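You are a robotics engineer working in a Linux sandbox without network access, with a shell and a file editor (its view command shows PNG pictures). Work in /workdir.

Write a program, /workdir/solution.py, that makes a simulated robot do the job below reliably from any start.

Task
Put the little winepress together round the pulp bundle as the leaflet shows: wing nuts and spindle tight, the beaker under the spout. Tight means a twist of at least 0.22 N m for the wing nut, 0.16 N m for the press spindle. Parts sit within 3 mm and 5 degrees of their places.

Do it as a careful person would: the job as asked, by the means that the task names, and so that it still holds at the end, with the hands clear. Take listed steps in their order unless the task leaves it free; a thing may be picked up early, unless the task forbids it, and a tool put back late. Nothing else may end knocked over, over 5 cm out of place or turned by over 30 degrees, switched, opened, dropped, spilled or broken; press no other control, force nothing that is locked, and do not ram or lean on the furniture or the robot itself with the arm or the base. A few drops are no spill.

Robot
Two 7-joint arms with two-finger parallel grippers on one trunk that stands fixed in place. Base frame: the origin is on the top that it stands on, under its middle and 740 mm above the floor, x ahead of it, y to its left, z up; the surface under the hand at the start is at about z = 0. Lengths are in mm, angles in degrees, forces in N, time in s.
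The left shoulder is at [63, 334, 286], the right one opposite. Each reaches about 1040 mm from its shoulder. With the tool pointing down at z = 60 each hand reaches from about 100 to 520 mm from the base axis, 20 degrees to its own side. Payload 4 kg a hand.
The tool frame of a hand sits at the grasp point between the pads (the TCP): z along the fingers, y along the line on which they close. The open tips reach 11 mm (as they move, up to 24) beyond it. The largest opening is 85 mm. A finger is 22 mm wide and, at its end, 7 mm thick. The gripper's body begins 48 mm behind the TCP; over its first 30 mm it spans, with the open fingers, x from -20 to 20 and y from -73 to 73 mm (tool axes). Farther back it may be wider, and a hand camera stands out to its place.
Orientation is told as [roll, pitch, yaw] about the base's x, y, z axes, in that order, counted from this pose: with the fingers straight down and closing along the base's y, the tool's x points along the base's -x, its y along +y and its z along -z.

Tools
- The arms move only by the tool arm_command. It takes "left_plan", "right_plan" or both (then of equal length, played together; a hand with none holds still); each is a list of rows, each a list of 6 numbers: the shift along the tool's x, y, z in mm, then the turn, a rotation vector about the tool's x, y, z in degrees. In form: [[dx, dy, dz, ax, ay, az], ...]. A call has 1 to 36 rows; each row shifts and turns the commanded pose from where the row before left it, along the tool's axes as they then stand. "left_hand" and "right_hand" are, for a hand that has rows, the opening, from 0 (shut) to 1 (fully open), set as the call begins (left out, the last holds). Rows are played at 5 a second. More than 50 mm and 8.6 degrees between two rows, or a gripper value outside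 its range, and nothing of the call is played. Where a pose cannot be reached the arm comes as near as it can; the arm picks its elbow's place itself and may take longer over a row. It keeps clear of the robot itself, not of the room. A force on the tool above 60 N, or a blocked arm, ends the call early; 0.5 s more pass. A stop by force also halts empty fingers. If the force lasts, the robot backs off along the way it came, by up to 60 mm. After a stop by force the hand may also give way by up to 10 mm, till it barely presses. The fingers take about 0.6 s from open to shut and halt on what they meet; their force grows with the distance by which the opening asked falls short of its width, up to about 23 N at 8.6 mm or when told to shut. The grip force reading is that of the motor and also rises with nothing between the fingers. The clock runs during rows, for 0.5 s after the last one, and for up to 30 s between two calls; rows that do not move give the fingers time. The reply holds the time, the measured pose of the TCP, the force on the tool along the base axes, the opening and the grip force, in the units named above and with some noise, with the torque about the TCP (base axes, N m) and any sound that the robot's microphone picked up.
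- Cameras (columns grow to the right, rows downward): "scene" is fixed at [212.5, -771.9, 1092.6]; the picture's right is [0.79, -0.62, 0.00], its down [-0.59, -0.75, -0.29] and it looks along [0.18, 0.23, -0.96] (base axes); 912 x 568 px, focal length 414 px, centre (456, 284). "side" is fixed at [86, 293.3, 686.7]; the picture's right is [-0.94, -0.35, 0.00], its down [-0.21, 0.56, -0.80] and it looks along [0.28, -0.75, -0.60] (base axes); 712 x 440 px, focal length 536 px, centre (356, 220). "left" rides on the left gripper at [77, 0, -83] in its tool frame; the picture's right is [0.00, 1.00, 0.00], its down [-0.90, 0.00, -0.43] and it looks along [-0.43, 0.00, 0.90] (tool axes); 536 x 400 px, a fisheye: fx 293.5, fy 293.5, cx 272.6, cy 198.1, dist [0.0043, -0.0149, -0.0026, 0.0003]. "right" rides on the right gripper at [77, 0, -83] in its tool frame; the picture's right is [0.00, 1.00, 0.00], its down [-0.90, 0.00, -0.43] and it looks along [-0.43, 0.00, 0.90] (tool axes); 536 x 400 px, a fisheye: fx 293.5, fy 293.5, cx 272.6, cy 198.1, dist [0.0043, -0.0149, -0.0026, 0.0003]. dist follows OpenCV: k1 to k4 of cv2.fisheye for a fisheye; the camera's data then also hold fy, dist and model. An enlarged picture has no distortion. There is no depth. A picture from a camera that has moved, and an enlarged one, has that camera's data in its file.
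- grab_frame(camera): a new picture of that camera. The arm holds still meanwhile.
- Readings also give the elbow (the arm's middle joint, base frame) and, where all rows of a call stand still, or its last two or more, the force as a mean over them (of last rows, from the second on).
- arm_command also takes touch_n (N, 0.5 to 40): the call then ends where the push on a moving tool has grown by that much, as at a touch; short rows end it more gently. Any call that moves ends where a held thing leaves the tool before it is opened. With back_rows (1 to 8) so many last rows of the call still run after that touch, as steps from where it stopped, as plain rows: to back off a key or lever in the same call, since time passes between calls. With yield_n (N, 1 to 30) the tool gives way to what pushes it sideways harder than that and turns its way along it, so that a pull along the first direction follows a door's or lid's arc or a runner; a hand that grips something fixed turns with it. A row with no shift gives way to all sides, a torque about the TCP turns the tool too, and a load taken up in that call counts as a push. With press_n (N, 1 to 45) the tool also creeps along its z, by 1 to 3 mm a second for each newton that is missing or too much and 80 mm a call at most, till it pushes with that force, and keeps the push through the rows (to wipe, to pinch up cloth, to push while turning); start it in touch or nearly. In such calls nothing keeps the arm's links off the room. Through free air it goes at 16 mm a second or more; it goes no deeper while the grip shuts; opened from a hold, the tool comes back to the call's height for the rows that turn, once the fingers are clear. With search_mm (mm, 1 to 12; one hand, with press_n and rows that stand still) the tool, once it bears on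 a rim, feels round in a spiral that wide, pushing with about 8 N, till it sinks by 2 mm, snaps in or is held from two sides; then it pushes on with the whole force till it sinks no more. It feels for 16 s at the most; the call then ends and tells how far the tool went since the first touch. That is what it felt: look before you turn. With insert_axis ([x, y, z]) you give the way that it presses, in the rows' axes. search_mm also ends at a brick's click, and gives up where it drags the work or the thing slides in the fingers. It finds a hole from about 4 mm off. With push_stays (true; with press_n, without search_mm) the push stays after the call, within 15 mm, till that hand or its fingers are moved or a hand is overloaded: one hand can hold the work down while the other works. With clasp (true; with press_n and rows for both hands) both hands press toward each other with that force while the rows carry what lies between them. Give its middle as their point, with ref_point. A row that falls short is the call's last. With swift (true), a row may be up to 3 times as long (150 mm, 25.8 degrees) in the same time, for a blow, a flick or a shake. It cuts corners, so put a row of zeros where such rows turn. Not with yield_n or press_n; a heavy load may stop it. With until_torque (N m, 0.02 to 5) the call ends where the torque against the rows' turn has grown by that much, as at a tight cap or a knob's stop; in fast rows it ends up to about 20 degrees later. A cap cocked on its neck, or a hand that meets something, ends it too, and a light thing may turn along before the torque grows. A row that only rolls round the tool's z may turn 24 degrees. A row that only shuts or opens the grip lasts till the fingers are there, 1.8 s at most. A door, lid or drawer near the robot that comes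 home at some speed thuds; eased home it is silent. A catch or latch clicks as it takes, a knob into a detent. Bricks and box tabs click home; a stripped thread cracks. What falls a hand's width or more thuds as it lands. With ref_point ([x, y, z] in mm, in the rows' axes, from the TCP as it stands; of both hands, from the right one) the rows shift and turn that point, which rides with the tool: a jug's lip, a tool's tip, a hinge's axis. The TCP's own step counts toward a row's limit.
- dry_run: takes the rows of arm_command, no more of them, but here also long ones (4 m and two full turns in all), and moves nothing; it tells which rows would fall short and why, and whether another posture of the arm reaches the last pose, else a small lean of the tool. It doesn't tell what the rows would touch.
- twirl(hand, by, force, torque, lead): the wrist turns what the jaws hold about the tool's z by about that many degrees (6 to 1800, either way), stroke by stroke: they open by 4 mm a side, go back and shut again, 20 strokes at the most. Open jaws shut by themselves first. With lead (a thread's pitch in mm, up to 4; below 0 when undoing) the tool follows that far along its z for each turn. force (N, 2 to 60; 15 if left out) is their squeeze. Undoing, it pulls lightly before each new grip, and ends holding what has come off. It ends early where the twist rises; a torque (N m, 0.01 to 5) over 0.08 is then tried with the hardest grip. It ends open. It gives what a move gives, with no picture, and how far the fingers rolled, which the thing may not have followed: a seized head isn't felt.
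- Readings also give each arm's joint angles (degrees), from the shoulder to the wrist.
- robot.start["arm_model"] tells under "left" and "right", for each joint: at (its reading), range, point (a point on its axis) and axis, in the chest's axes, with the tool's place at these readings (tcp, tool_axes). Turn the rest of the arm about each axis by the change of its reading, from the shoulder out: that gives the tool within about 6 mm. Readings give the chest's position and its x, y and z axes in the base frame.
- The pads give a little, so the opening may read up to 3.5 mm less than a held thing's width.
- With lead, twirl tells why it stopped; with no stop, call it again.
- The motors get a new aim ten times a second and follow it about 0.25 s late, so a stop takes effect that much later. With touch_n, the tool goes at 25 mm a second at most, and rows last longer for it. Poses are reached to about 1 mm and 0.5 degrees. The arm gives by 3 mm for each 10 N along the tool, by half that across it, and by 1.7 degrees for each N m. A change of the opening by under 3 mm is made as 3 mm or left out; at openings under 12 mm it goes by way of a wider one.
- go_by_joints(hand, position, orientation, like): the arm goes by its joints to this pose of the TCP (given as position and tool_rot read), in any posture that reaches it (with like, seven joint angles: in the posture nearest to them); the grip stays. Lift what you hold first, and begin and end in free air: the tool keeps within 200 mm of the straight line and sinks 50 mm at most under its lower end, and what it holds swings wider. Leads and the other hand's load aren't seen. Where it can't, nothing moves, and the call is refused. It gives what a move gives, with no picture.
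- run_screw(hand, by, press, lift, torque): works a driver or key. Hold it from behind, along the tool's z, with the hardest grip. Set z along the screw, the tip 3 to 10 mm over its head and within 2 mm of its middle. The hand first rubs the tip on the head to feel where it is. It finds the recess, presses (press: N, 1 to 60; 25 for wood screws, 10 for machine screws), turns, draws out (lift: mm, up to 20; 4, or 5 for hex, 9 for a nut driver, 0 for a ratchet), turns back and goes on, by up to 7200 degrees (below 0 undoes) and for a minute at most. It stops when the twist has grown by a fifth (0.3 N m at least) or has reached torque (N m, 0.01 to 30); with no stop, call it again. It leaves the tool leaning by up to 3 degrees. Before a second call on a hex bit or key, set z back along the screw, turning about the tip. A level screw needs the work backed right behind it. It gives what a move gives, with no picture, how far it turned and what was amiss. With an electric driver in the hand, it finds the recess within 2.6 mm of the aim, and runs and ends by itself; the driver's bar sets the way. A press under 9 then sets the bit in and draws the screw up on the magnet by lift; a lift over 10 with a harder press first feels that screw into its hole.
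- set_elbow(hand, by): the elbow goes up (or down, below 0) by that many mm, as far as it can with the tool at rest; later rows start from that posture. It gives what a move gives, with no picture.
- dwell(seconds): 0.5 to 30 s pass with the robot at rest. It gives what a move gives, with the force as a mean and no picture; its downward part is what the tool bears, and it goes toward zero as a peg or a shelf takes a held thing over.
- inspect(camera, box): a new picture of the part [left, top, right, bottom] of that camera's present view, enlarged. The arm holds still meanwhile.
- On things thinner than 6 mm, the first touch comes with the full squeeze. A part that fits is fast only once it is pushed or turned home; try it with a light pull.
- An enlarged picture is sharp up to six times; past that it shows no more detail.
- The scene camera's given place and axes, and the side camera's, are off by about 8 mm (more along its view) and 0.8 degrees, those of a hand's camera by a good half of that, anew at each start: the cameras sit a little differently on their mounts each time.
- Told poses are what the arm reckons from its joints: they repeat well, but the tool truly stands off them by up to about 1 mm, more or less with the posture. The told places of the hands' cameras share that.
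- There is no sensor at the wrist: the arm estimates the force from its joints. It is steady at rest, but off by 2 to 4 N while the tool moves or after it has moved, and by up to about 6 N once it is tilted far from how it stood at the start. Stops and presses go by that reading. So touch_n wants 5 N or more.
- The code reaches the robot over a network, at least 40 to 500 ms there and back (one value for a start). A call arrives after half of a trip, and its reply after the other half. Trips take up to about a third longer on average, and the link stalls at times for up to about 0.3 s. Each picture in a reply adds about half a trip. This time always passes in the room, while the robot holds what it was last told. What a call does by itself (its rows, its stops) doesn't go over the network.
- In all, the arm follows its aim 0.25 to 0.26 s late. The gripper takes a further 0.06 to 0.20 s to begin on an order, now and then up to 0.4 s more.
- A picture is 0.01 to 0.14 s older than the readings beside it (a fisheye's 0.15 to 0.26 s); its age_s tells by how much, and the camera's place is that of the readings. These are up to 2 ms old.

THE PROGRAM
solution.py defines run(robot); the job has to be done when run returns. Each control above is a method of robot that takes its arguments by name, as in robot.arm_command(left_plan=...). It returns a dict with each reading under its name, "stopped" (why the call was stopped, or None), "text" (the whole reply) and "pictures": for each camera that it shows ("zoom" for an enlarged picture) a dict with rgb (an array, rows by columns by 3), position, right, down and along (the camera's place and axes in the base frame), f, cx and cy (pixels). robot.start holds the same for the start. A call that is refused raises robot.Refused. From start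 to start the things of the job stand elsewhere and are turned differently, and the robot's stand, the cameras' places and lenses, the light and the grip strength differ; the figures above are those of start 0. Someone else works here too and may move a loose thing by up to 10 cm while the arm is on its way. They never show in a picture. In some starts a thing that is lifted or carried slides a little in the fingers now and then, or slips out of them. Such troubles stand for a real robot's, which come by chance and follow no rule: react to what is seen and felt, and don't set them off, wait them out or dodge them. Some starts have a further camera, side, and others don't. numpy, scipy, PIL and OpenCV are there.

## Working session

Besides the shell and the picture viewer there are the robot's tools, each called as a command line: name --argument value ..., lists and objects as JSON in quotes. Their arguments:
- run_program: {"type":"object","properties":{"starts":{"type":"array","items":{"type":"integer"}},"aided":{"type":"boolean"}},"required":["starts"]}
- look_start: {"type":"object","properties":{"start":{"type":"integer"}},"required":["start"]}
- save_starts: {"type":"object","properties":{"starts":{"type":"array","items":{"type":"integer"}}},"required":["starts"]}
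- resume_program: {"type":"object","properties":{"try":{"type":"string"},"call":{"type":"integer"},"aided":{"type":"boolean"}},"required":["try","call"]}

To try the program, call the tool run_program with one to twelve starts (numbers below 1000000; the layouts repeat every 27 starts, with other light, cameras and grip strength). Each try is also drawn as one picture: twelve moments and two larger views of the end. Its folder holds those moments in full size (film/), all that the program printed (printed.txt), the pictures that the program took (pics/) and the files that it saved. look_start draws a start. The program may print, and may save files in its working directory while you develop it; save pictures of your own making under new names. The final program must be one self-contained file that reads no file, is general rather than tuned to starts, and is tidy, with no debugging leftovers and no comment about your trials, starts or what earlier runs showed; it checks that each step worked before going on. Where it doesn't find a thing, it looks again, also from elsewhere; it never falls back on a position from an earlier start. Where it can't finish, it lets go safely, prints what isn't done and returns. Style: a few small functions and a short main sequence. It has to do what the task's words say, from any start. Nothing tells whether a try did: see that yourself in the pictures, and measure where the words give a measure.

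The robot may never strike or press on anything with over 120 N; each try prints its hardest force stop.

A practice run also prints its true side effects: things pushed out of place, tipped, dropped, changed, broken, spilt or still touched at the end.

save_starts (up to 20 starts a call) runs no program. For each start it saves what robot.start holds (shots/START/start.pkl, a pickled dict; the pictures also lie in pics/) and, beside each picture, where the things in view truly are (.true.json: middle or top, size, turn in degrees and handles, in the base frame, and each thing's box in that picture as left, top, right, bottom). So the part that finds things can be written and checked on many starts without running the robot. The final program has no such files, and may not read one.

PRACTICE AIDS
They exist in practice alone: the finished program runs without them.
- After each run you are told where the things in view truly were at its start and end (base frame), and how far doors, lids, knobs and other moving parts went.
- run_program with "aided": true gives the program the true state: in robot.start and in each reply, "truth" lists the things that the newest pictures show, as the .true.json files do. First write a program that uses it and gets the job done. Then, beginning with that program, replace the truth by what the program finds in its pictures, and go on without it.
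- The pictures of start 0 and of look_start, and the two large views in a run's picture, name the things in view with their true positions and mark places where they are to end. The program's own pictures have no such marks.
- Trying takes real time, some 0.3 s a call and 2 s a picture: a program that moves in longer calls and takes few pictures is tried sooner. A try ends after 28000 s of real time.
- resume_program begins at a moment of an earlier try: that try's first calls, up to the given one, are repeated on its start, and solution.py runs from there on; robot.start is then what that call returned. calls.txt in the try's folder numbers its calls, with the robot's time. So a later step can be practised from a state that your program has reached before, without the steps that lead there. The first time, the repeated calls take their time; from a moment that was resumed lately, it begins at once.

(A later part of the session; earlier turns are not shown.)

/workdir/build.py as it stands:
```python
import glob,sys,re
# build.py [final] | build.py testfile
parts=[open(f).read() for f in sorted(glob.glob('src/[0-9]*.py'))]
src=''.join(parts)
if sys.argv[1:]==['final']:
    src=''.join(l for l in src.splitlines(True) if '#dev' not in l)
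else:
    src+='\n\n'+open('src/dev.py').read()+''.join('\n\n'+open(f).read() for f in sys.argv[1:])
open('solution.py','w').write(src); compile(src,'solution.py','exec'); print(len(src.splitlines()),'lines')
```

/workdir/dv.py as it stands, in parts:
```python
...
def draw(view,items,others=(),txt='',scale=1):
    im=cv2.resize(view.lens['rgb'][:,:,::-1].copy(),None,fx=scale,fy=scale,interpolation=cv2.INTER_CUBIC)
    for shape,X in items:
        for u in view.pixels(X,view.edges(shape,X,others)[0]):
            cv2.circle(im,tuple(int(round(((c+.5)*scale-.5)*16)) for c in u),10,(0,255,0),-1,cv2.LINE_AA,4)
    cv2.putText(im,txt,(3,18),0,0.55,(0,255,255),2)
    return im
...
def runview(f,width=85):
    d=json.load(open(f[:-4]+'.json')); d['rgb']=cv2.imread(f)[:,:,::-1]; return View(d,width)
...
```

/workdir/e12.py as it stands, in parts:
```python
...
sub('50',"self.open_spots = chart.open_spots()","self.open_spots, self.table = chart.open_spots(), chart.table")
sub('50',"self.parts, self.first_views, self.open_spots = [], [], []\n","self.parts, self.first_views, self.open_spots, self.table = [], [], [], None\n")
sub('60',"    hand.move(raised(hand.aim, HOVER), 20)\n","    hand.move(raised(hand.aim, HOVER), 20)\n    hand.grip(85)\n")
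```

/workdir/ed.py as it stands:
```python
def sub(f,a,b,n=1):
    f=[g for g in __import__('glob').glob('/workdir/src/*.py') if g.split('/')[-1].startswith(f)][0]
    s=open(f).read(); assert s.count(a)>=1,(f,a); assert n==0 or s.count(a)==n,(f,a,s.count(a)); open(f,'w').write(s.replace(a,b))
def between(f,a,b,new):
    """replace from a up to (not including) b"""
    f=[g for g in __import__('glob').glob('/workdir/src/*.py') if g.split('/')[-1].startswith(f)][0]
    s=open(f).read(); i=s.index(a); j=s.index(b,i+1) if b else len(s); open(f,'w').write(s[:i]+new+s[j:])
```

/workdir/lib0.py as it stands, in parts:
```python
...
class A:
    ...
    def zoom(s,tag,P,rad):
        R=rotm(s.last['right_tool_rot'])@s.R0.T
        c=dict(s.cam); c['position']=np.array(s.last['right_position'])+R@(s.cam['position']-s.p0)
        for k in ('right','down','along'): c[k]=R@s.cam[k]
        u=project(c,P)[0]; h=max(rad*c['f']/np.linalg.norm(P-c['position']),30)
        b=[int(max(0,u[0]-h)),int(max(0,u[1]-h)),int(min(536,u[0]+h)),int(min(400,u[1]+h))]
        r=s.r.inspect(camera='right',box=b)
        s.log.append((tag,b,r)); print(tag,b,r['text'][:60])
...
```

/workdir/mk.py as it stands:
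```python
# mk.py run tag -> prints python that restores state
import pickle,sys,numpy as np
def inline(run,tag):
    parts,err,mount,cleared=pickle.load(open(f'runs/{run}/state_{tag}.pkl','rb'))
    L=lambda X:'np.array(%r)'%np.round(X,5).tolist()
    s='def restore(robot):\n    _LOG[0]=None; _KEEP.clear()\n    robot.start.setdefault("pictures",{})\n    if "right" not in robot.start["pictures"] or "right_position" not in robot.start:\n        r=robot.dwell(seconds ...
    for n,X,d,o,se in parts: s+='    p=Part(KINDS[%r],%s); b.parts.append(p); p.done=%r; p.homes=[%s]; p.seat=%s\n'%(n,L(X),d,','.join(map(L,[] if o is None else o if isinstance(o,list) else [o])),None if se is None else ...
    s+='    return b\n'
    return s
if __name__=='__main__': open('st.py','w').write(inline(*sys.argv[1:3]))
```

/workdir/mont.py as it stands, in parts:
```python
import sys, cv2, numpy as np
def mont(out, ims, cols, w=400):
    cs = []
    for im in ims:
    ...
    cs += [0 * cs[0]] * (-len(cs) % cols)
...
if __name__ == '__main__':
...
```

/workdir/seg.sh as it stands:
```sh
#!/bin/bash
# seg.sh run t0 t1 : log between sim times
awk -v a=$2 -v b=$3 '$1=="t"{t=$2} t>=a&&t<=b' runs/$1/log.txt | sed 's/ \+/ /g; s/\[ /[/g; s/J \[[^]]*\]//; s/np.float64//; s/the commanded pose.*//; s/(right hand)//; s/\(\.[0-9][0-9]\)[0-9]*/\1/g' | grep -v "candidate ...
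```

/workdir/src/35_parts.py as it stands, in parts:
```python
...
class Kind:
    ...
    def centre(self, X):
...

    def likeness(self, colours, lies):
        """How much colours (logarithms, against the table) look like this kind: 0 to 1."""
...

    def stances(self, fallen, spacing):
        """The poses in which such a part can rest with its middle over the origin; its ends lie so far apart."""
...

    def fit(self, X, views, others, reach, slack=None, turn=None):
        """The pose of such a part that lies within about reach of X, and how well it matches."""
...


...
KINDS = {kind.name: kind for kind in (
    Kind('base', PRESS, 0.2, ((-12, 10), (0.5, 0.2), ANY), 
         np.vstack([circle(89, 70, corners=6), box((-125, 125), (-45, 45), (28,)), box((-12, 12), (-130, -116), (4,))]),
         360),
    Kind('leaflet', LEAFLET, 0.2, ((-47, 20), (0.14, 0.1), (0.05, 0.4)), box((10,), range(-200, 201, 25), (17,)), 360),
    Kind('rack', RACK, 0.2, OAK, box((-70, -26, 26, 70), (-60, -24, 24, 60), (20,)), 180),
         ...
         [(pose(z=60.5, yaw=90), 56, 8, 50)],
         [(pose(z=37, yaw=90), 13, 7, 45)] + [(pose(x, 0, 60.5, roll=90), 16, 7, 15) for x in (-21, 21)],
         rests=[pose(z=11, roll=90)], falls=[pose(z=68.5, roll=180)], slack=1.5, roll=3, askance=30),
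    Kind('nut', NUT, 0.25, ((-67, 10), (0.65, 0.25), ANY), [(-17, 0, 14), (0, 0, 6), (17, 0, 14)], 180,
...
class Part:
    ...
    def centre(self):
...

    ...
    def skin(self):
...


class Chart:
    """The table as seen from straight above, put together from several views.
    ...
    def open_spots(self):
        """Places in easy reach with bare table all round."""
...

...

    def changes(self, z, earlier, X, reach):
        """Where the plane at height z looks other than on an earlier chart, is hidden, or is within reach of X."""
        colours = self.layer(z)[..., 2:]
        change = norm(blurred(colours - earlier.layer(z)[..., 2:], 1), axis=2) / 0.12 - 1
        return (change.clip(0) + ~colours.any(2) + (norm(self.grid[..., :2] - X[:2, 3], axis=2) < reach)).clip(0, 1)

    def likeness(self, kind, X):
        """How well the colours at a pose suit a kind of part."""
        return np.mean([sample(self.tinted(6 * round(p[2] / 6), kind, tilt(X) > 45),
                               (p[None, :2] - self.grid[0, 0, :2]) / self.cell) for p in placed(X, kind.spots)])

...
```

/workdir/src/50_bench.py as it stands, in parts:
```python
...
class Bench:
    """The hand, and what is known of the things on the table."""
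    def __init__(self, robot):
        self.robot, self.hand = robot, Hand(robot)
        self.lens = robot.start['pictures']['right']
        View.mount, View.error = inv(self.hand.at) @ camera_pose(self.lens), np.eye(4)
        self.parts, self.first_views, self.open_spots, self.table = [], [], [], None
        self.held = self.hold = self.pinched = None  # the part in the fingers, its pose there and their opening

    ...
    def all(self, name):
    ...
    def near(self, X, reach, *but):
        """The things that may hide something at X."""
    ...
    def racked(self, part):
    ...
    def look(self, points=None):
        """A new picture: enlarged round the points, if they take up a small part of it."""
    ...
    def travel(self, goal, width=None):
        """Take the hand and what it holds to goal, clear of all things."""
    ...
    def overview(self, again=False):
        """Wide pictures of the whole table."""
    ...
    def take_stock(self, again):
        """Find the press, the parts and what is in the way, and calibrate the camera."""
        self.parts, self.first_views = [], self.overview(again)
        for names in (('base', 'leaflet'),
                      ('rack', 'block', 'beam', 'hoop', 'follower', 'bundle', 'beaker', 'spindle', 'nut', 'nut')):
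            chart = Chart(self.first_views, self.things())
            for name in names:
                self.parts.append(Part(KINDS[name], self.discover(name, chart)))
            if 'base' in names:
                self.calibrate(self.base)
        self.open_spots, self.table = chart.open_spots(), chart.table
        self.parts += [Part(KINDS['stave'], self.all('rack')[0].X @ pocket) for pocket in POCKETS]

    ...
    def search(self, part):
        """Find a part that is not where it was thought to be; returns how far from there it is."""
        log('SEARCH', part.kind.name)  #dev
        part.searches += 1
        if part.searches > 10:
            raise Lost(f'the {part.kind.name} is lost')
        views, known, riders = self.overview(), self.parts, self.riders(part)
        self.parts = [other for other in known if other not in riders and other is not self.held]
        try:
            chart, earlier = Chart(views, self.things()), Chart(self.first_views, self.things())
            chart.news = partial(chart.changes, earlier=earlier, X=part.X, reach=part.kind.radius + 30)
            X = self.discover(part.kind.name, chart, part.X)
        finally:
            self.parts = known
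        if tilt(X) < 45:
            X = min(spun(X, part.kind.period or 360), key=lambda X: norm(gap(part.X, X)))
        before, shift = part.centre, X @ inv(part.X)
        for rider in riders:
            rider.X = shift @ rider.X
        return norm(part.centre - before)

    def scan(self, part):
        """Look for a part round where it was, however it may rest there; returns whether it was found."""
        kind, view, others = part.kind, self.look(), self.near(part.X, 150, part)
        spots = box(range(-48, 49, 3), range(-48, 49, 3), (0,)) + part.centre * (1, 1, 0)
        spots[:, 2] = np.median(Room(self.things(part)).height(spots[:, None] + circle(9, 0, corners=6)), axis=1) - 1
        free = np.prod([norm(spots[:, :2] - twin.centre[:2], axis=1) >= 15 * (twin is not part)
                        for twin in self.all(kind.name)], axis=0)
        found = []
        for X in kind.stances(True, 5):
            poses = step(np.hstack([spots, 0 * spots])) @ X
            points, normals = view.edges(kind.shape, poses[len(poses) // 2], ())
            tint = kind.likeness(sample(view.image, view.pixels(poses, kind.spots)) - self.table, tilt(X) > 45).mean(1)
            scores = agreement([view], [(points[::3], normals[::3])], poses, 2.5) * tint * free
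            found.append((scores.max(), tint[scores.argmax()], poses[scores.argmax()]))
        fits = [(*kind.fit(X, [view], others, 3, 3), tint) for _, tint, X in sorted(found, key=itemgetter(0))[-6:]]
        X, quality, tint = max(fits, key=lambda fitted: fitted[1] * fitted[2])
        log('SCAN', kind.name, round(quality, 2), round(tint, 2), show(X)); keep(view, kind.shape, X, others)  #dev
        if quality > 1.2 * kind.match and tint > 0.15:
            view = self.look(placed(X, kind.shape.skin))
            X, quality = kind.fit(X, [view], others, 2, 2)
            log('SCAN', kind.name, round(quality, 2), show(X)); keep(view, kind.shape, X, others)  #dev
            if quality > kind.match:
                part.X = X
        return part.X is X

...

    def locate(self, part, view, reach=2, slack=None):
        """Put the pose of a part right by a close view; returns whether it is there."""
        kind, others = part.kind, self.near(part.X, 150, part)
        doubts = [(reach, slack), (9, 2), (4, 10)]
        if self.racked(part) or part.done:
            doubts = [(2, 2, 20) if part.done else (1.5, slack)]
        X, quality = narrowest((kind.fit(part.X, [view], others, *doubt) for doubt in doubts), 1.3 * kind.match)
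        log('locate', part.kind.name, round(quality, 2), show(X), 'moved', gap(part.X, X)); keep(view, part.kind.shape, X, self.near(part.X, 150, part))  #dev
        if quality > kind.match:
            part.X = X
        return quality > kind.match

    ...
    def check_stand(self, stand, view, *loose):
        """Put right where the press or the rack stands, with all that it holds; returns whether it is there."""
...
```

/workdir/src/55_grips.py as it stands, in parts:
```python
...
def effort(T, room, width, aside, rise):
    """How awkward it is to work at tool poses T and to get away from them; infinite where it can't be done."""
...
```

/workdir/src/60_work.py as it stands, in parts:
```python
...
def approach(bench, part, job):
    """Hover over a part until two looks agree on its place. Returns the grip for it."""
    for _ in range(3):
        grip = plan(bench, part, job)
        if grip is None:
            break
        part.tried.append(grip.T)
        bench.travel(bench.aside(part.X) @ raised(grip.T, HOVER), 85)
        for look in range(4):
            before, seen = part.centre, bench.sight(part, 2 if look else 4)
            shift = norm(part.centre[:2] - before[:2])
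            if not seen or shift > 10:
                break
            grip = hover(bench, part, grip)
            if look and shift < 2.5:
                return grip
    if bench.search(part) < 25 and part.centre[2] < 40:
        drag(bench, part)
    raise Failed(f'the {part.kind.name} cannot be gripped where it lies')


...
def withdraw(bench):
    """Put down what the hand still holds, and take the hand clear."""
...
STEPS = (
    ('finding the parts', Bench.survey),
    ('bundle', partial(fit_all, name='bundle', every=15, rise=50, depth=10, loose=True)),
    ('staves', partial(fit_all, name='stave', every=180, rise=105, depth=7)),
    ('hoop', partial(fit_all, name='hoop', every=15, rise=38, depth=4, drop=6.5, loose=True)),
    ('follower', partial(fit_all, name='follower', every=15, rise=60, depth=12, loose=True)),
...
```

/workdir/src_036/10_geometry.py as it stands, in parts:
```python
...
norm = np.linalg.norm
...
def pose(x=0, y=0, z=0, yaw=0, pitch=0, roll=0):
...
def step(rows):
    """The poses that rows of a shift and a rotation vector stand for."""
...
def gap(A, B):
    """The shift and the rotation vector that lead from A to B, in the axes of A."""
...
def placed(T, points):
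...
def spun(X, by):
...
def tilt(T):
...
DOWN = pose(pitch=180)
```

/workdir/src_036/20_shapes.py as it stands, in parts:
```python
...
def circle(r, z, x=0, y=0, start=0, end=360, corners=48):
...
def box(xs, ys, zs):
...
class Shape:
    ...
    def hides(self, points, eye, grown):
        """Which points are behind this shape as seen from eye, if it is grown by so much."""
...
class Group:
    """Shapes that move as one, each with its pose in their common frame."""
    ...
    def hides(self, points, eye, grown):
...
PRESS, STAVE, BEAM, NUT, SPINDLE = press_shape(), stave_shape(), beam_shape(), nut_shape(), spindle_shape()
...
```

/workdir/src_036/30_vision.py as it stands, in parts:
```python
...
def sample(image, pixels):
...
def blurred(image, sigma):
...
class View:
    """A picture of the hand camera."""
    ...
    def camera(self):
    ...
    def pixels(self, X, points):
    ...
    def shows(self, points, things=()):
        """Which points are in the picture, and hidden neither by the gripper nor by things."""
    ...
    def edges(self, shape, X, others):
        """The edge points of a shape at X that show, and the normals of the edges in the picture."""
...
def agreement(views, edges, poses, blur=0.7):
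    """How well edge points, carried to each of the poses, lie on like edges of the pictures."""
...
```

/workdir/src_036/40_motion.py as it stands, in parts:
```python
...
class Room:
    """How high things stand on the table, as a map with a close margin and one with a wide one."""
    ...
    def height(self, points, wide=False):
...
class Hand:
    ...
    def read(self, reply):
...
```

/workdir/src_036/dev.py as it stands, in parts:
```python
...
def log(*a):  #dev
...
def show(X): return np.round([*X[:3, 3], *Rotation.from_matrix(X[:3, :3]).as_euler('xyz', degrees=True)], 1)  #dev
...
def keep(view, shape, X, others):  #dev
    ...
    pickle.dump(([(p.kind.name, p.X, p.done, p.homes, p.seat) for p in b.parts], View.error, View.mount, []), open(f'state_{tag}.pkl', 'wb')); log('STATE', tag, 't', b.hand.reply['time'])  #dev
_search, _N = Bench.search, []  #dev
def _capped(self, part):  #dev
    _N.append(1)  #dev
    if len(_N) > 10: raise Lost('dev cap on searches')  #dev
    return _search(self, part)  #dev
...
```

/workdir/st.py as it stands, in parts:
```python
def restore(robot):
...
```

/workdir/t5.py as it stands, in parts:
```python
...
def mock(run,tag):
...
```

```bash
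cd /workdir && ls runs/038_start90/pics | wc -l; ./seg.sh 038_start90 1128 1146 220; python3 mont.py 520 3 runs/038_start90/fit00{3,4,7}.jpg runs/039_start96/fit00{2,4}.jpg $(ls runs/038_start90/pics/*_right.png | sed -n '12p')
```

```text
158

 t 1128.9 3 [367.4 -392.3 270.6 0. 29.7 -92.8] err [0.1 0. -0.4 -0.1 -0.6 0.3] F [0.2, 0.9, 0.5] Tz 0.14 w 85.2  
locate spindle 0.34 [369.3 -328.7 193.4 82.5 7.6 -3.2] moved [-0. 0.1 0.2 -0.6 -0.1 -3. ] fit006
 t 1130.4 3 [366.7 -391.7 270.3 0.2 30.4 -92.7] err [0.1 -0.1 0.2 -0.1 -0.2 -0.1] F [0.4, 0.3, 0.1] Tz 0.18 w 85.2  
 t 1131.4 1 {'right_hand': 0.81} [366.7 -391.7 270.3 0.2 30.4 -92.7] err [0.1 -0.1 0.2 -0.1 -0.2 -0.1] F [0.4, 0.2, 0.1] Tz 0.18 w 69.1  
 t 1134.4 8 {'touch_n': 10} [366.1 -392.2 215.6 0.2 30.4 -92.7] err [-0.2 -0.7 -0.3 -0.1 -0.2 -0.1] F [0.3, 0.8, 0.8] Tz 0.21 w 69.1  
 t 1135.9 1 {'right_hand': 0.0} [365.9 -392.2 216. 0.1 30.4 -92.7] err [-0.1 -0.9 -0.7 -0. -0.2 -0.1] F [0.3, 1.8, 0.4] Tz 0.1 w 57.6  
 t 1138.1 8 [366.1 -392.3 265.5 0.1 30.4 -92.7] err [-0.4 -0.7 -0.3 -0. -0.2 -0.1] F [0.1, -0.1, -1.6] Tz 0.07 w 57.6  
hold spindle 0.34 moved [-0.1 -0.8 0.2 -0.5 1. -0.1] fit007
 t 1144.5 27 [363.2 -391.7 279.5 -10.9 -50.9 77. ] err [1. 0.4 0.3 -0.5 1.4 -9.5] F [0.7, -0.2, -0.3] Tz 0.1 w 0.0  heard: thud | stopped in row 25 : the held thing left the tool; 
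TROUBLE stopped in row 25 : the held thing left the tool; 
SEARCH spindle
 t 1145.9 3 [363.2 -391. 380.6 -10.9 -50.6 77.1] err [-0.9 0.2 0.1 -0.1 0.3 -0.1] F [1.0, -0.1, -1.6] Tz 0.14 w 0.0  
```

View /workdir/my/m.png

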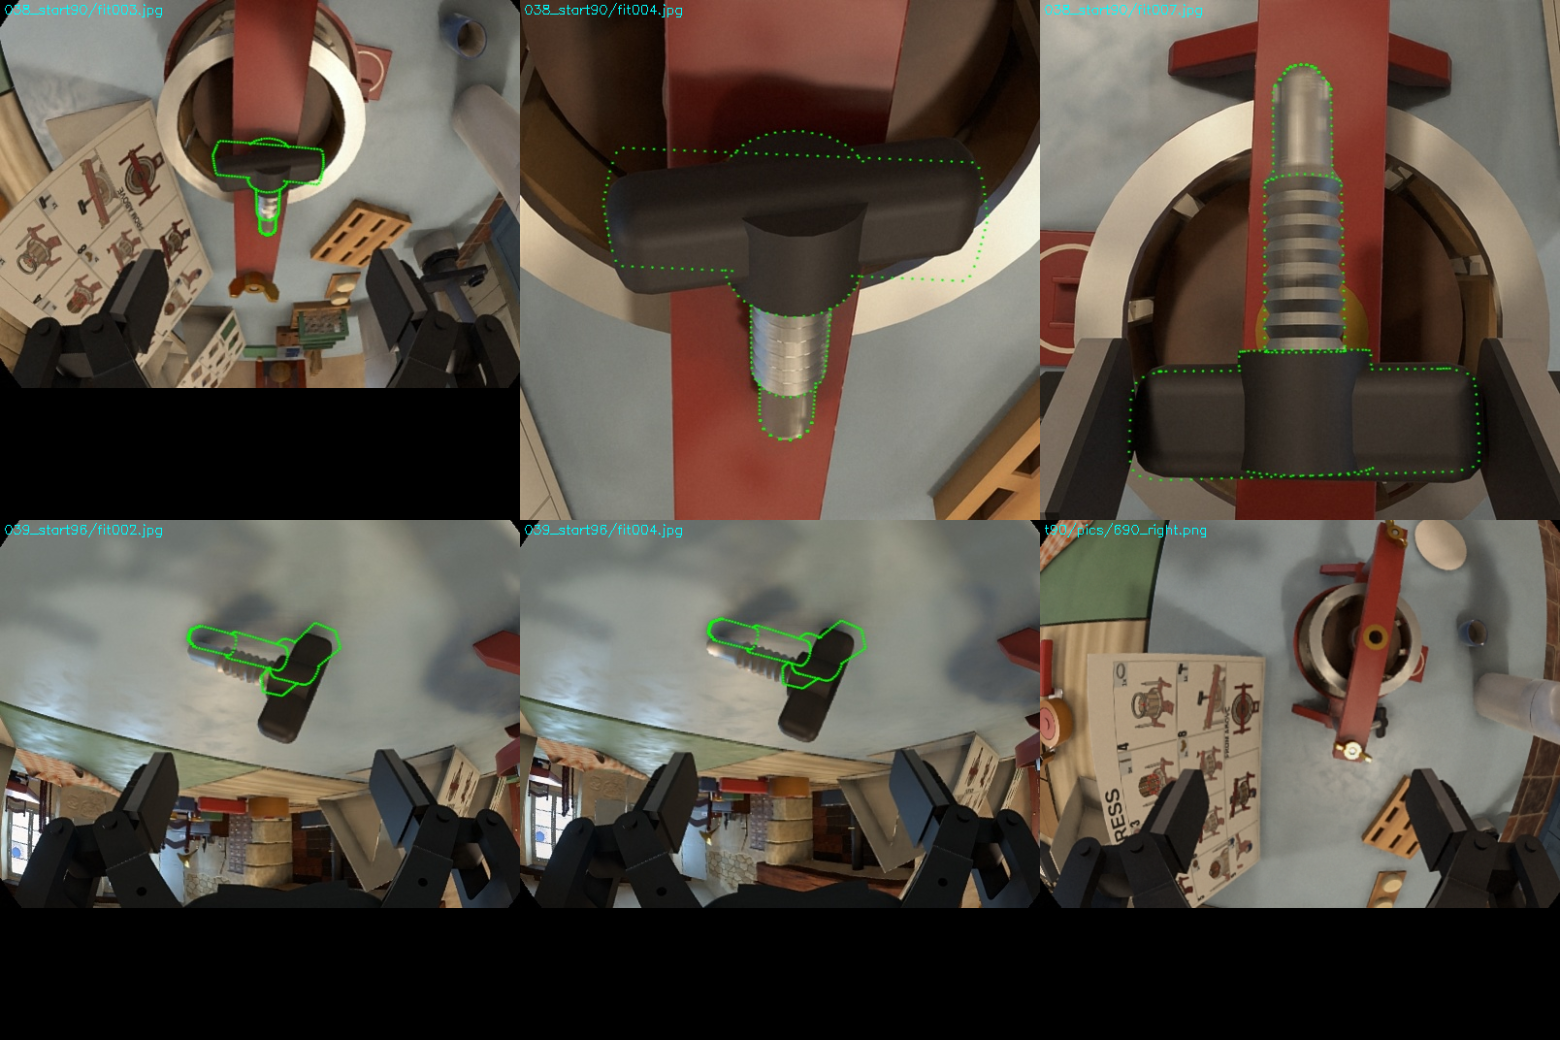

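```bash
cd /workdir && cat > t38.py <<'EOF'
exec(open('t5.py').read().split("if __name__")[0])
b=mock('036_start96','tightnut1')
fs=sorted(glob.glob('runs/039_start96/pics/*'))
zs=[f for f in fs if f.endswith('zoom.png')]; print(zs[:3])
v=[runview(f) for f in zs[:3]]
best=[]
for s in (1,-1):
  for yaw in (-190,-170,-150):
    R=pose(yaw=yaw)@pose(roll=66)@pose(yaw=90*s)
    X=pose(580,-782,3)@R
    X,q=fit(SPINDLE,X,v[:1],(8,8,4,10,10,10),(),pose(*placed(X,np.array([[0,0,40.]]))[0]))
    X,q=fit(SPINDLE,X,v,(3,3,3,5,5,5),(),pose(*placed(X,np.array([[0,0,40.]]))[0]))
    print(round(q,2),show(X),'tilt',tilt(X).round(1),'x z',X[2,0].round(2),'low',placed(X,SPINDLE.skin)[:,2].min().round(1)); best.append((q,X))
X=max(best,key=lambda t:t[0])[1]
cv2.imwrite('my/a.png',np.hstack([cv2.resize(draw(w,[(SPINDLE,X)]),(450,450)) for w in v]))
EOF
python3 t38.py
```

```text
['runs/039_start96/pics/638_zoom.png', 'runs/039_start96/pics/661_zoom.png', 'runs/039_start96/pics/684_zoom.png']
0.15 [ 582.8 -782.8    5.     7.9  -57.3  -97.3] tilt 57.6 x z 0.84 low 2.7
0.26 [ 592.4 -779.5   -1.1    4.7  -64.7  -65.1] tilt 64.8 x z 0.9 low -3.8
0.26 [ 593.4 -778.8   -1.7   -7.7  -60.5  -41.6] tilt 60.8 x z 0.87 low -4.2
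0.16 [ 582.9 -783.     5.4  -34.8   51.2   52.4] tilt 59.0 x z -0.78 low 2.8
0.22 [ 591.1 -780.1   -0.1  -20.3   63.2   89.9] tilt 64.9 x z -0.89 low -3.1
0.26 [ 592.9 -779.3   -1.1    2.    65.3  129.4] tilt 65.3 x z -0.91 low -3.8
```

View /workdir/my/a.png

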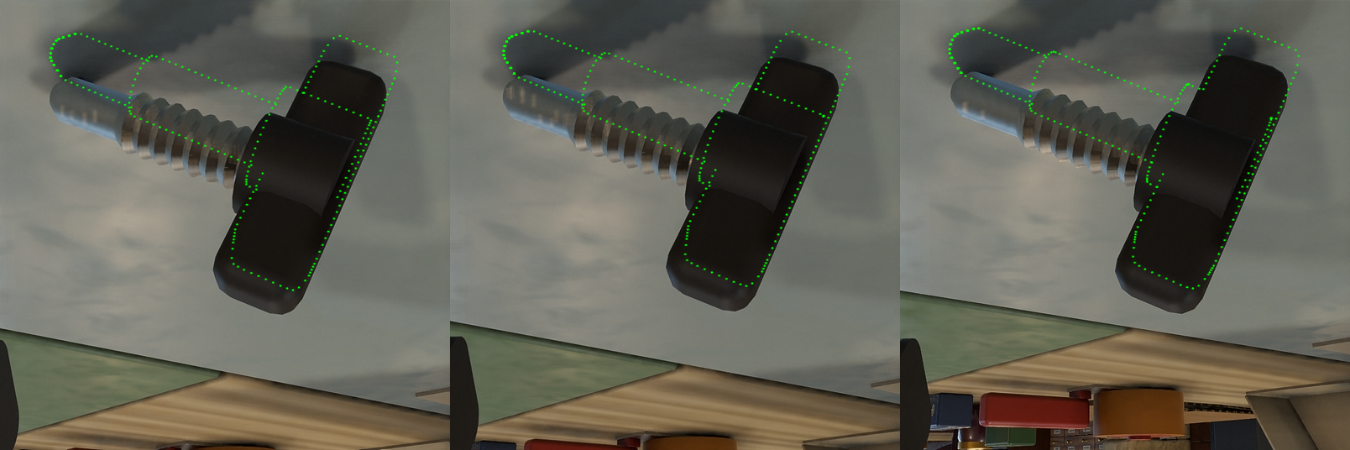

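```bash
cd /workdir && cat > t38.py <<'EOF'
exec(open('t5.py').read().split("if __name__")[0])
b=mock('036_start96','tightnut1')
zs=sorted(glob.glob('runs/039_start96/pics/*zoom.png'))
v=[runview(f) for f in zs[:3]]
best=[]
for dx in (-20,-12,-5):
  for dy in (-8,0,8):
    X=pose(592.9+dx,-779.3+dy,3,129.4,65.3,2)
    X,q=fit(SPINDLE,X,v[:1],(4,4,2,6,6,6),(),pose(*placed(X,np.array([[0,0,40.]]))[0]))
    X,q=fit(SPINDLE,X,v,(2,2,2,3,3,3),(),pose(*placed(X,np.array([[0,0,40.]]))[0]))
    print(round(q,2),show(X),'tilt',tilt(X).round(1),'x z',X[2,0].round(2),'low',placed(X,SPINDLE.skin)[:,2].min().round(1)); best.append((q,X))
X=max(best,key=lambda t:t[0])[1]
cv2.imwrite('my/a.png',np.hstack([cv2.resize(draw(w,[(SPINDLE,X)]),(450,450)) for w in v]))
EOF
python3 t38.py
```

```text
0.24 [ 590.9 -779.6    1.7  -15.    66.1  131.2] tilt 66.9 x z -0.91 low -2.0
0.27 [ 593.2 -779.    -1.    14.7   63.   150.1] tilt 64.0 x z -0.89 low -3.4
0.14 [ 582.9 -768.1    6.4   -8.    64.8  117.8] tilt 65.1 x z -0.91 low 3.5
0.27 [ 591.6 -779.4    0.5    5.4   62.5  149.9] tilt 62.6 x z -0.89 low -2.0
0.25 [ 592.5 -779.3   -0.6   -7.    63.8  122.3] tilt 64.0 x z -0.9 low -3.4
0.24 [ 593.9 -778.8   -1.8   -4.9   63.1  126.9] tilt 63.2 x z -0.89 low -4.5
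0.25 [ 591.6 -779.7   -0.1   13.3   59.9  144.8] tilt 60.8 x z -0.87 low -2.5
0.27 [ 593.  -779.2   -1.   -13.7   64.3  113.9] tilt 65.1 x z -0.9 low -4.0
0.26 [ 592.9 -779.3   -1.     0.1   65.2  126.8] tilt 65.2 x z -0.91 low -3.8
```

View /workdir/my/a.png

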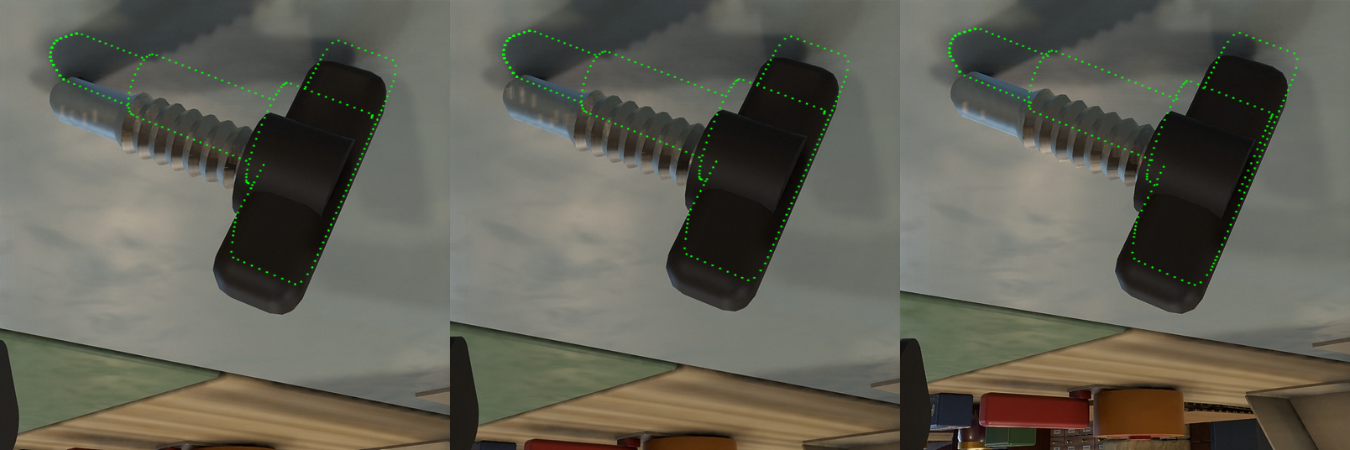

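```bash
cd /workdir && sed -i 's/for dx in (-20,-12,-5):/u=v[0].camera[:2,3]-(590,-770); u\/=norm(u)\nfor dx in (15,22,30,38):/; s/for dy in (-8,0,8):/for dy in (0,):/; s/pose(592.9+dx,-779.3+dy,3,/pose(592.9+dx*u[0],-779.3+dx*u[1],3,/' t38.py && python3 t38.py
```

```text
0.25 [ 592.6 -778.8   -0.5  -12.3   61.   130.5] tilt 61.7 x z -0.87 low -3.1
0.24 [ 592.  -779.3   -0.    -7.    62.6  130.4] tilt 62.8 x z -0.89 low -2.7
0.11 [ 567.8 -801.6    6.2    3.8   65.1  116.6] tilt 65.2 x z -0.91 low 3.5
0.11 [ 554.8 -787.1    1.5   10.7   64.7  133.2] tilt 65.2 x z -0.9 low -1.1
```

View /workdir/my/a.png

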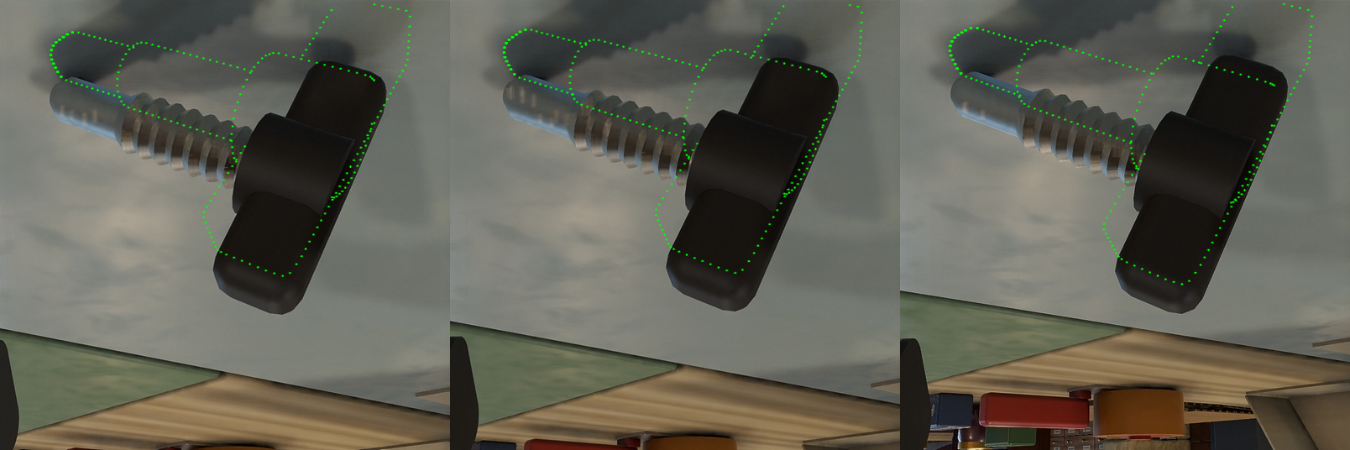

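```bash
cd /workdir && sed -i 's/for dx in (15,22,30,38):/for dx in (-6,-10,-14,-18,-24):/; s/(4,4,2,6,6,6)/(2,2,1,4,4,4)/' t38.py && python3 t38.py
```

```text
0.36 [ 601.4 -774.6    3.6  -12.8   63.6  122.5] tilt 64.3 x z -0.9 low 0.8
0.37 [ 602.  -774.5    3.2   -5.2   64.4  130.8] tilt 64.5 x z -0.9 low 0.4
0.25 [ 592.3 -779.6   -0.8    6.8   65.3  126.1] tilt 65.5 x z -0.91 low -3.5
0.23 [ 594.5 -778.6   -2.7   12.6   62.4  132.6] tilt 63.1 x z -0.89 low -5.1
0.12 [ 616.2 -764.8    4.7   -1.3   65.   128.9] tilt 65.0 x z -0.91 low 1.9
```

View /workdir/my/a.png

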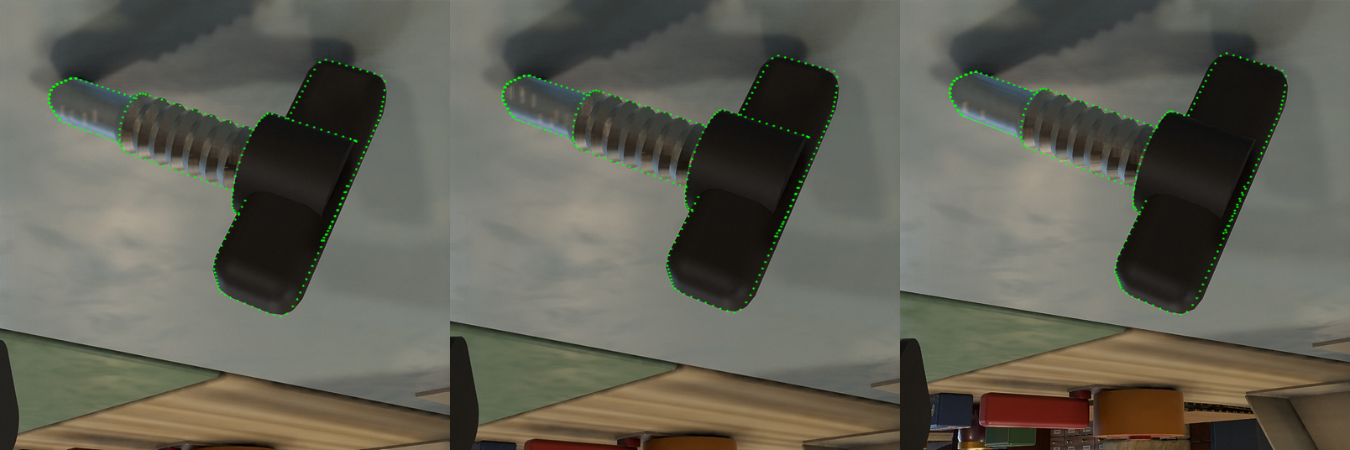

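```bash
cd /workdir && cat > e14.py <<'EOF'
exec(open('ed.py').read())
between('50','    def scan(self','    def locate(self','''    def peer(self, part):
        """Go to where the hand camera sees most of what lies round a part, and take a picture of that."""
        poses = np.array([pose(*part.centre, yaw, lean) @ DOWN @ pose(z=-back)
                          for yaw, lean, back in product(range(0, 360, 30), (15, -10, -30), (100, 170, 240))])
        things, ring = Group(self.near(part.X, 150, part) + self.things()[:1]), circle(25, 0, corners=8) + part.centre
        hidden = np.array([things.hides(ring, eye, 0).mean() for eye in (poses @ View.mount)[:, :3, 3]])
        costs = effort(poses, Room(self.things()), 72, np.eye(4), 0) + 6 * hidden + poses[:, 2, 3] / 150
        with suppress(Failed):
            self.travel(poses[costs.argmin()], 85)
        return self.look(circle(50 + part.kind.radius, 0) + part.centre)

    def resting_spots(self, part, view):
        """The places round a part, on the table or on top of things, at which a view could show it."""
        spots = box(range(-48, 49, 3), range(-48, 49, 3), (0,)) + part.centre * (1, 1, 0)
        tops = np.median(Room(self.things(part)).height(spots[:, None] + circle(9, 0, corners=6)), axis=1) - 1
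        spots = np.vstack([spots, (spots + np.outer(tops, (0, 0, 1)))[tops > 2]])
        for twin in self.all(part.kind.name):
            spots = spots[(norm(spots[:, :2] - twin.centre[:2], axis=1) > 15) | (twin is part)]
        return spots[view.shows(spots + (0, 0, 10), self.near(part.X, 150, part))]

    def scan(self, part):
        """Look for a part round where it was, however it may rest there; returns whether it was found."""
        def tint(poses):
            colours = sample(view.image, view.pixels(poses, kind.spots)) - self.table
            return kind.likeness(colours, tilt(poses[0]) > 45).mean(1)

        kind, view, others, found = part.kind, self.peer(part), self.near(part.X, 150, part), []
        spots, blur = self.resting_spots(part, view), 1.3 * view.lens['f'] / norm(view.camera[:3, 3] - part.centre)
        for X in kind.stances(True, 5) if len(spots) else ():
            poses = step(np.hstack([spots, 0 * spots])) @ X
            points, normals = view.edges(kind.shape, pose(*part.centre) @ X, ())
            scores = agreement([view], [(points[::3], normals[::3])], poses, blur) * tint(poses)
            found.append((scores.max(), poses[scores.argmax()]))
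        fits = [kind.fit(X, [view], others, 3, 3) for _, X in sorted(found, key=itemgetter(0))[-6:]]
        for X, quality in sorted(fits, key=lambda fitted: -fitted[1] * tint(fitted[0][None])[0])[:1]:
            log('SCAN', kind.name, round(quality, 2), tint(X[None]).round(2), show(X)); keep(view, kind.shape, X, others)  #dev
            if quality > kind.match and tint(X[None]) > 0.15:
                part.X = min(spun(X, kind.period or 360), key=lambda X: norm(gap(part.X, X)))
                return True
        return False

    def seek(self, part):
        """Find a part anew, round where it was or else anywhere; returns how much its pose has changed."""
        before = part.X
        if not self.scan(part):
            self.search(part)
        return norm(gap(before, part.X))

    def sight(self, part, reach):
        """Put the pose of a part right by a close look, or else seek it; returns whether it was there."""
        view, rack = self.look(part.skin), self.all('rack')[0]
        if self.racked(part):
            self.check_stand(rack, view)
        seen = self.locate(part, view, reach)
        if not seen and not (self.racked(part) and self.search(rack) > 8):
            self.seek(part)
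        return seen

''')
sub('50',"""            rider.X = shift @ rider.X
        return""","""            rider.X = shift @ rider.X
        if part.kind.pinches:
            self.scan(part)
        return""")
sub('50',"chart.news = partial(chart.changes, earlier=earlier, X=part.X, reach=part.kind.radius + 30)","chart.news = partial(chart.changes, earlier=earlier, X=part.X, reach=part.kind.radius + 30, end=self.end)")
sub('50',"        self.parts += [Part(KINDS['stave']","        self.end = max(part.skin[:, 1].max() for part in self.parts[2:]) + 70\n        self.parts += [Part(KINDS['stave']")
sub('50',"self.parts, self.first_views, self.open_spots, self.table = [], [], [], None\n","self.parts, self.first_views, self.open_spots = [], [], []\n        self.table = self.end = None  # the table's colour, and the y at which this job's part of it ends\n")
between('35','    def changes(self','    def likeness(self, kind, X)','''    def changes(self, z, earlier, X, reach, end):
        """Where, up to y = end, the plane at height z differs from an earlier chart, is hidden or in reach of X."""
        colours, away = self.layer(z)[..., 2:], norm(self.grid[..., :2] - X[:2, 3], axis=2)
        change = norm(blurred(colours - earlier.layer(z)[..., 2:], 1), axis=2) / 0.12 - 1
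        return (change.clip(0) + ~colours.any(2) + (away < reach)).clip(0, 1) * (self.grid[..., 1] < end)

''')
sub('60',"if bench.search(part) < 25 and","if bench.seek(part) < 25 and")
sub('35',"[(pose(z=37, yaw=90), 13, 7, 45)] + [(pose(x, 0, 60.5, roll=90), 16, 7, 15) for x in (-21, 21)],",
 "[(pose(z=37, yaw=90), 13, 7, 45), (pose(z=58), 21.5, 7, 45)]\n         + [(pose(x, 0, 60.5, roll=90), 16, 7, 15) for x in (-21, 21)],")
sub('35',"falls=[pose(z=68.5, roll=180)], slack=1.5,","falls=[pose(z=68.5, roll=180), pose(z=3, pitch=64.5)],\n         slack=1.5,")
sub('dev',"len(_N) > 10","len(_N) > CAP[0]"); sub('dev',"_search, _N = Bench.search, []","_search, _N, CAP = Bench.search, [], [7]")
EOF
python3 e14.py; cat > x7.py <<'EOF'
def run(robot):
    b = restore(robot); CAP[0] = 2
    sp = b.all('spindle')[0]
    sp.X = pose(565.4, -738.1, 67.6, -49.6, -8.8, 178.6)
    b.first_views = b.overview(); chart = Chart(b.first_views, b.things()); b.table = chart.table; b.open_spots = chart.open_spots(); b.end = 0
    try:
        STEPS[8][1](b)
    except Failed as e: log('GAVE UP', e)
    withdraw(b)
EOF
python3 mk.py 036_start96 tightnut1; python3 build.py st.py x7.py
```

```text
1692 lines
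```

resume_program --try "036_start96" --call 584

```text
start 96: the program ran to its end; ended at 1219 s after 67 calls; force stops 0; side effects: none; picture: runs/040_start96/film.png
truly, at the start (base frame, mm): winepress base middle [385.0, -522.0, 101.0], turned -89.0 degrees; oak stave middle [223.0, -169.0, 52.0], turned -102.0 degrees; oak stave middle [212.0, -220.0, 52.0], turned -102.0 degrees; oak stave middle [202.0, -271.0, 52.0], turned -102.0 degrees; oak stave middle [270.0, -179.0, 52.0], turned -102.0 degrees; oak stave middle [259.0, -230.0, 52.0], turned -102.0 degrees; oak stave middle [249.0, -281.0, 52.0], turned -102.0 degrees; oak stave middle [317.0, -189.0, 52.0], turned -102.0 degrees; oak stave middle [306.0, -240.0, 52.0], turned -102.0 degrees; oak stave middle [296.0, -291.0, 52.0], turned -102.0 degrees; tied pulp bundle middle [330.0, -746.0, 32.0], turned -63.0 degrees; steel hoop middle [454.0, -256.0, 10.0], turned 14.0 degrees; wooden follower middle [226.0, -910.0, 22.0], turned 61.0 degrees; crossbeam middle [436.0, -840.0, 9.0], turned -87.0 degrees; juice beaker middle [169.0, -425.0, 19.0], turned -151.0 degrees; wing nut middle [525.0, -752.0, 10.0], turned -41.0 degrees
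truly, at the end (base frame, mm): winepress base middle [385.0, -521.0, 101.0], turned -89.0 degrees; oak stave middle [357.0, -542.0, 105.0], turned 110.0 degrees; oak stave middle [458.0, -482.0, 105.0], turned 131.0 degrees; oak stave middle [422.0, -462.0, 105.0], turned 171.0 degrees; oak stave middle [472.0, -520.0, 105.0], turned 90.0 degrees; oak stave middle [383.0, -573.0, 105.0], turned 150.0 degrees; oak stave middle [423.0, -579.0, 105.0], turned -170.0 degrees; oak stave middle [458.0, -558.0, 105.0], turned -129.0 degrees; oak stave middle [356.0, -501.0, 105.0], turned -109.0 degrees; oak stave middle [382.0, -470.0, 105.0], turned 31.0 degrees; tied pulp bundle middle [411.0, -520.0, 106.0], turned -137.0 degrees; steel hoop middle [414.0, -521.0, 146.0], turned -75.0 degrees; wooden follower middle [412.0, -520.0, 136.0], turned 75.0 degrees; crossbeam middle [413.0, -522.0, 181.0], turned -90.0 degrees; juice beaker middle [169.0, -425.0, 19.0], turned -151.0 degrees; wing nut middle [411.0, -396.0, 201.0], turned -42.0 degrees
```

```bash
cd /workdir; python3 an.py 040; ./seg.sh 040_start96 1092 1400 150 | grep -v "^ t\|stroke\|prove" | head -40
```

```text
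040_start96 

grip spindle stop 2.81 [567. -748.9 22. 0. -40. 40.4] 56
locate spindle 0.1 [563.8 -741.1 69.9 179.3 -10.4 -51.1] moved [1.6 3.2 -2. 0.5 1.5 1.5] fit001
SCAN spindle 0.34 [0.8] [603.7 -773.3 5.5 0.8 64.1 137.3] fit002
grip spindle stop 1.58 [563.1 -734.7 50.2 0. 20. 136.6] 21.5
locate spindle 0.37 [601.8 -775.2 4.5 0.4 63.4 136.1] moved [1. 2.7 -0.3 0.7 -0.7 -0.5] fit003
locate spindle 0.38 [601.5 -775. 3.8 0.3 63.2 136. ] moved [0.7 0. -0. 0.1 -0.2 -0. ] fit004
hold spindle 0.4 moved [-0.3 0.5 0.9 0.3 0.8 0.1] fit005
hold spindle 0.34 moved [-0.8 0.2 1.9 1.1 -0.9 1.2] fit006
put short by [0.5 0.3 1.4 -0.1 -0.4 -0. ] -1.4
grip spindle direct 0.33 [368.6 -909.9 77.2 0. 0. -0.4] 56
locate spindle 0.39 [365. -909.9 4.4 -2.8 -0.5 -91.7] moved [-0. -3.6 -0.6 -2.8 -0.5 -1.2] fit007
locate spindle 0.38 [365.3 -909.9 4.2 -2.3 -0.3 -91.1] moved [0. 0.4 -0.2 0.5 0.2 0.6] fit008
hold spindle 0.45 moved [1.1 1.2 -1.2 0.4 -2.9 -0.3] fit009
hold spindle 0.44 moved [0.4 0. -0.4 -0. -0.3 0.1] fit010
press 0.4 moved [0.1 -0.5 -0.3 0. 0. -0. ] fit011
put short by [2.4 1. -2.2 -0.1 0.3 -0.2] 2.2
locate spindle 0.35 [412.9 -522.3 170. 0.2 0.4 61.3] moved [-0.6 -0.9 -0.1 0.1 0.4 0.4] fit012
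press 0.44 moved [-0.8 -0.3 0. 0. 0. 0. ] fit013
offset spindle [1. -1.5 0. ] -0.2 0.4
STATE spindle0 t 1213.9
```

```bash
cd /workdir && python3 build.py
```

```text
1651 lines
```

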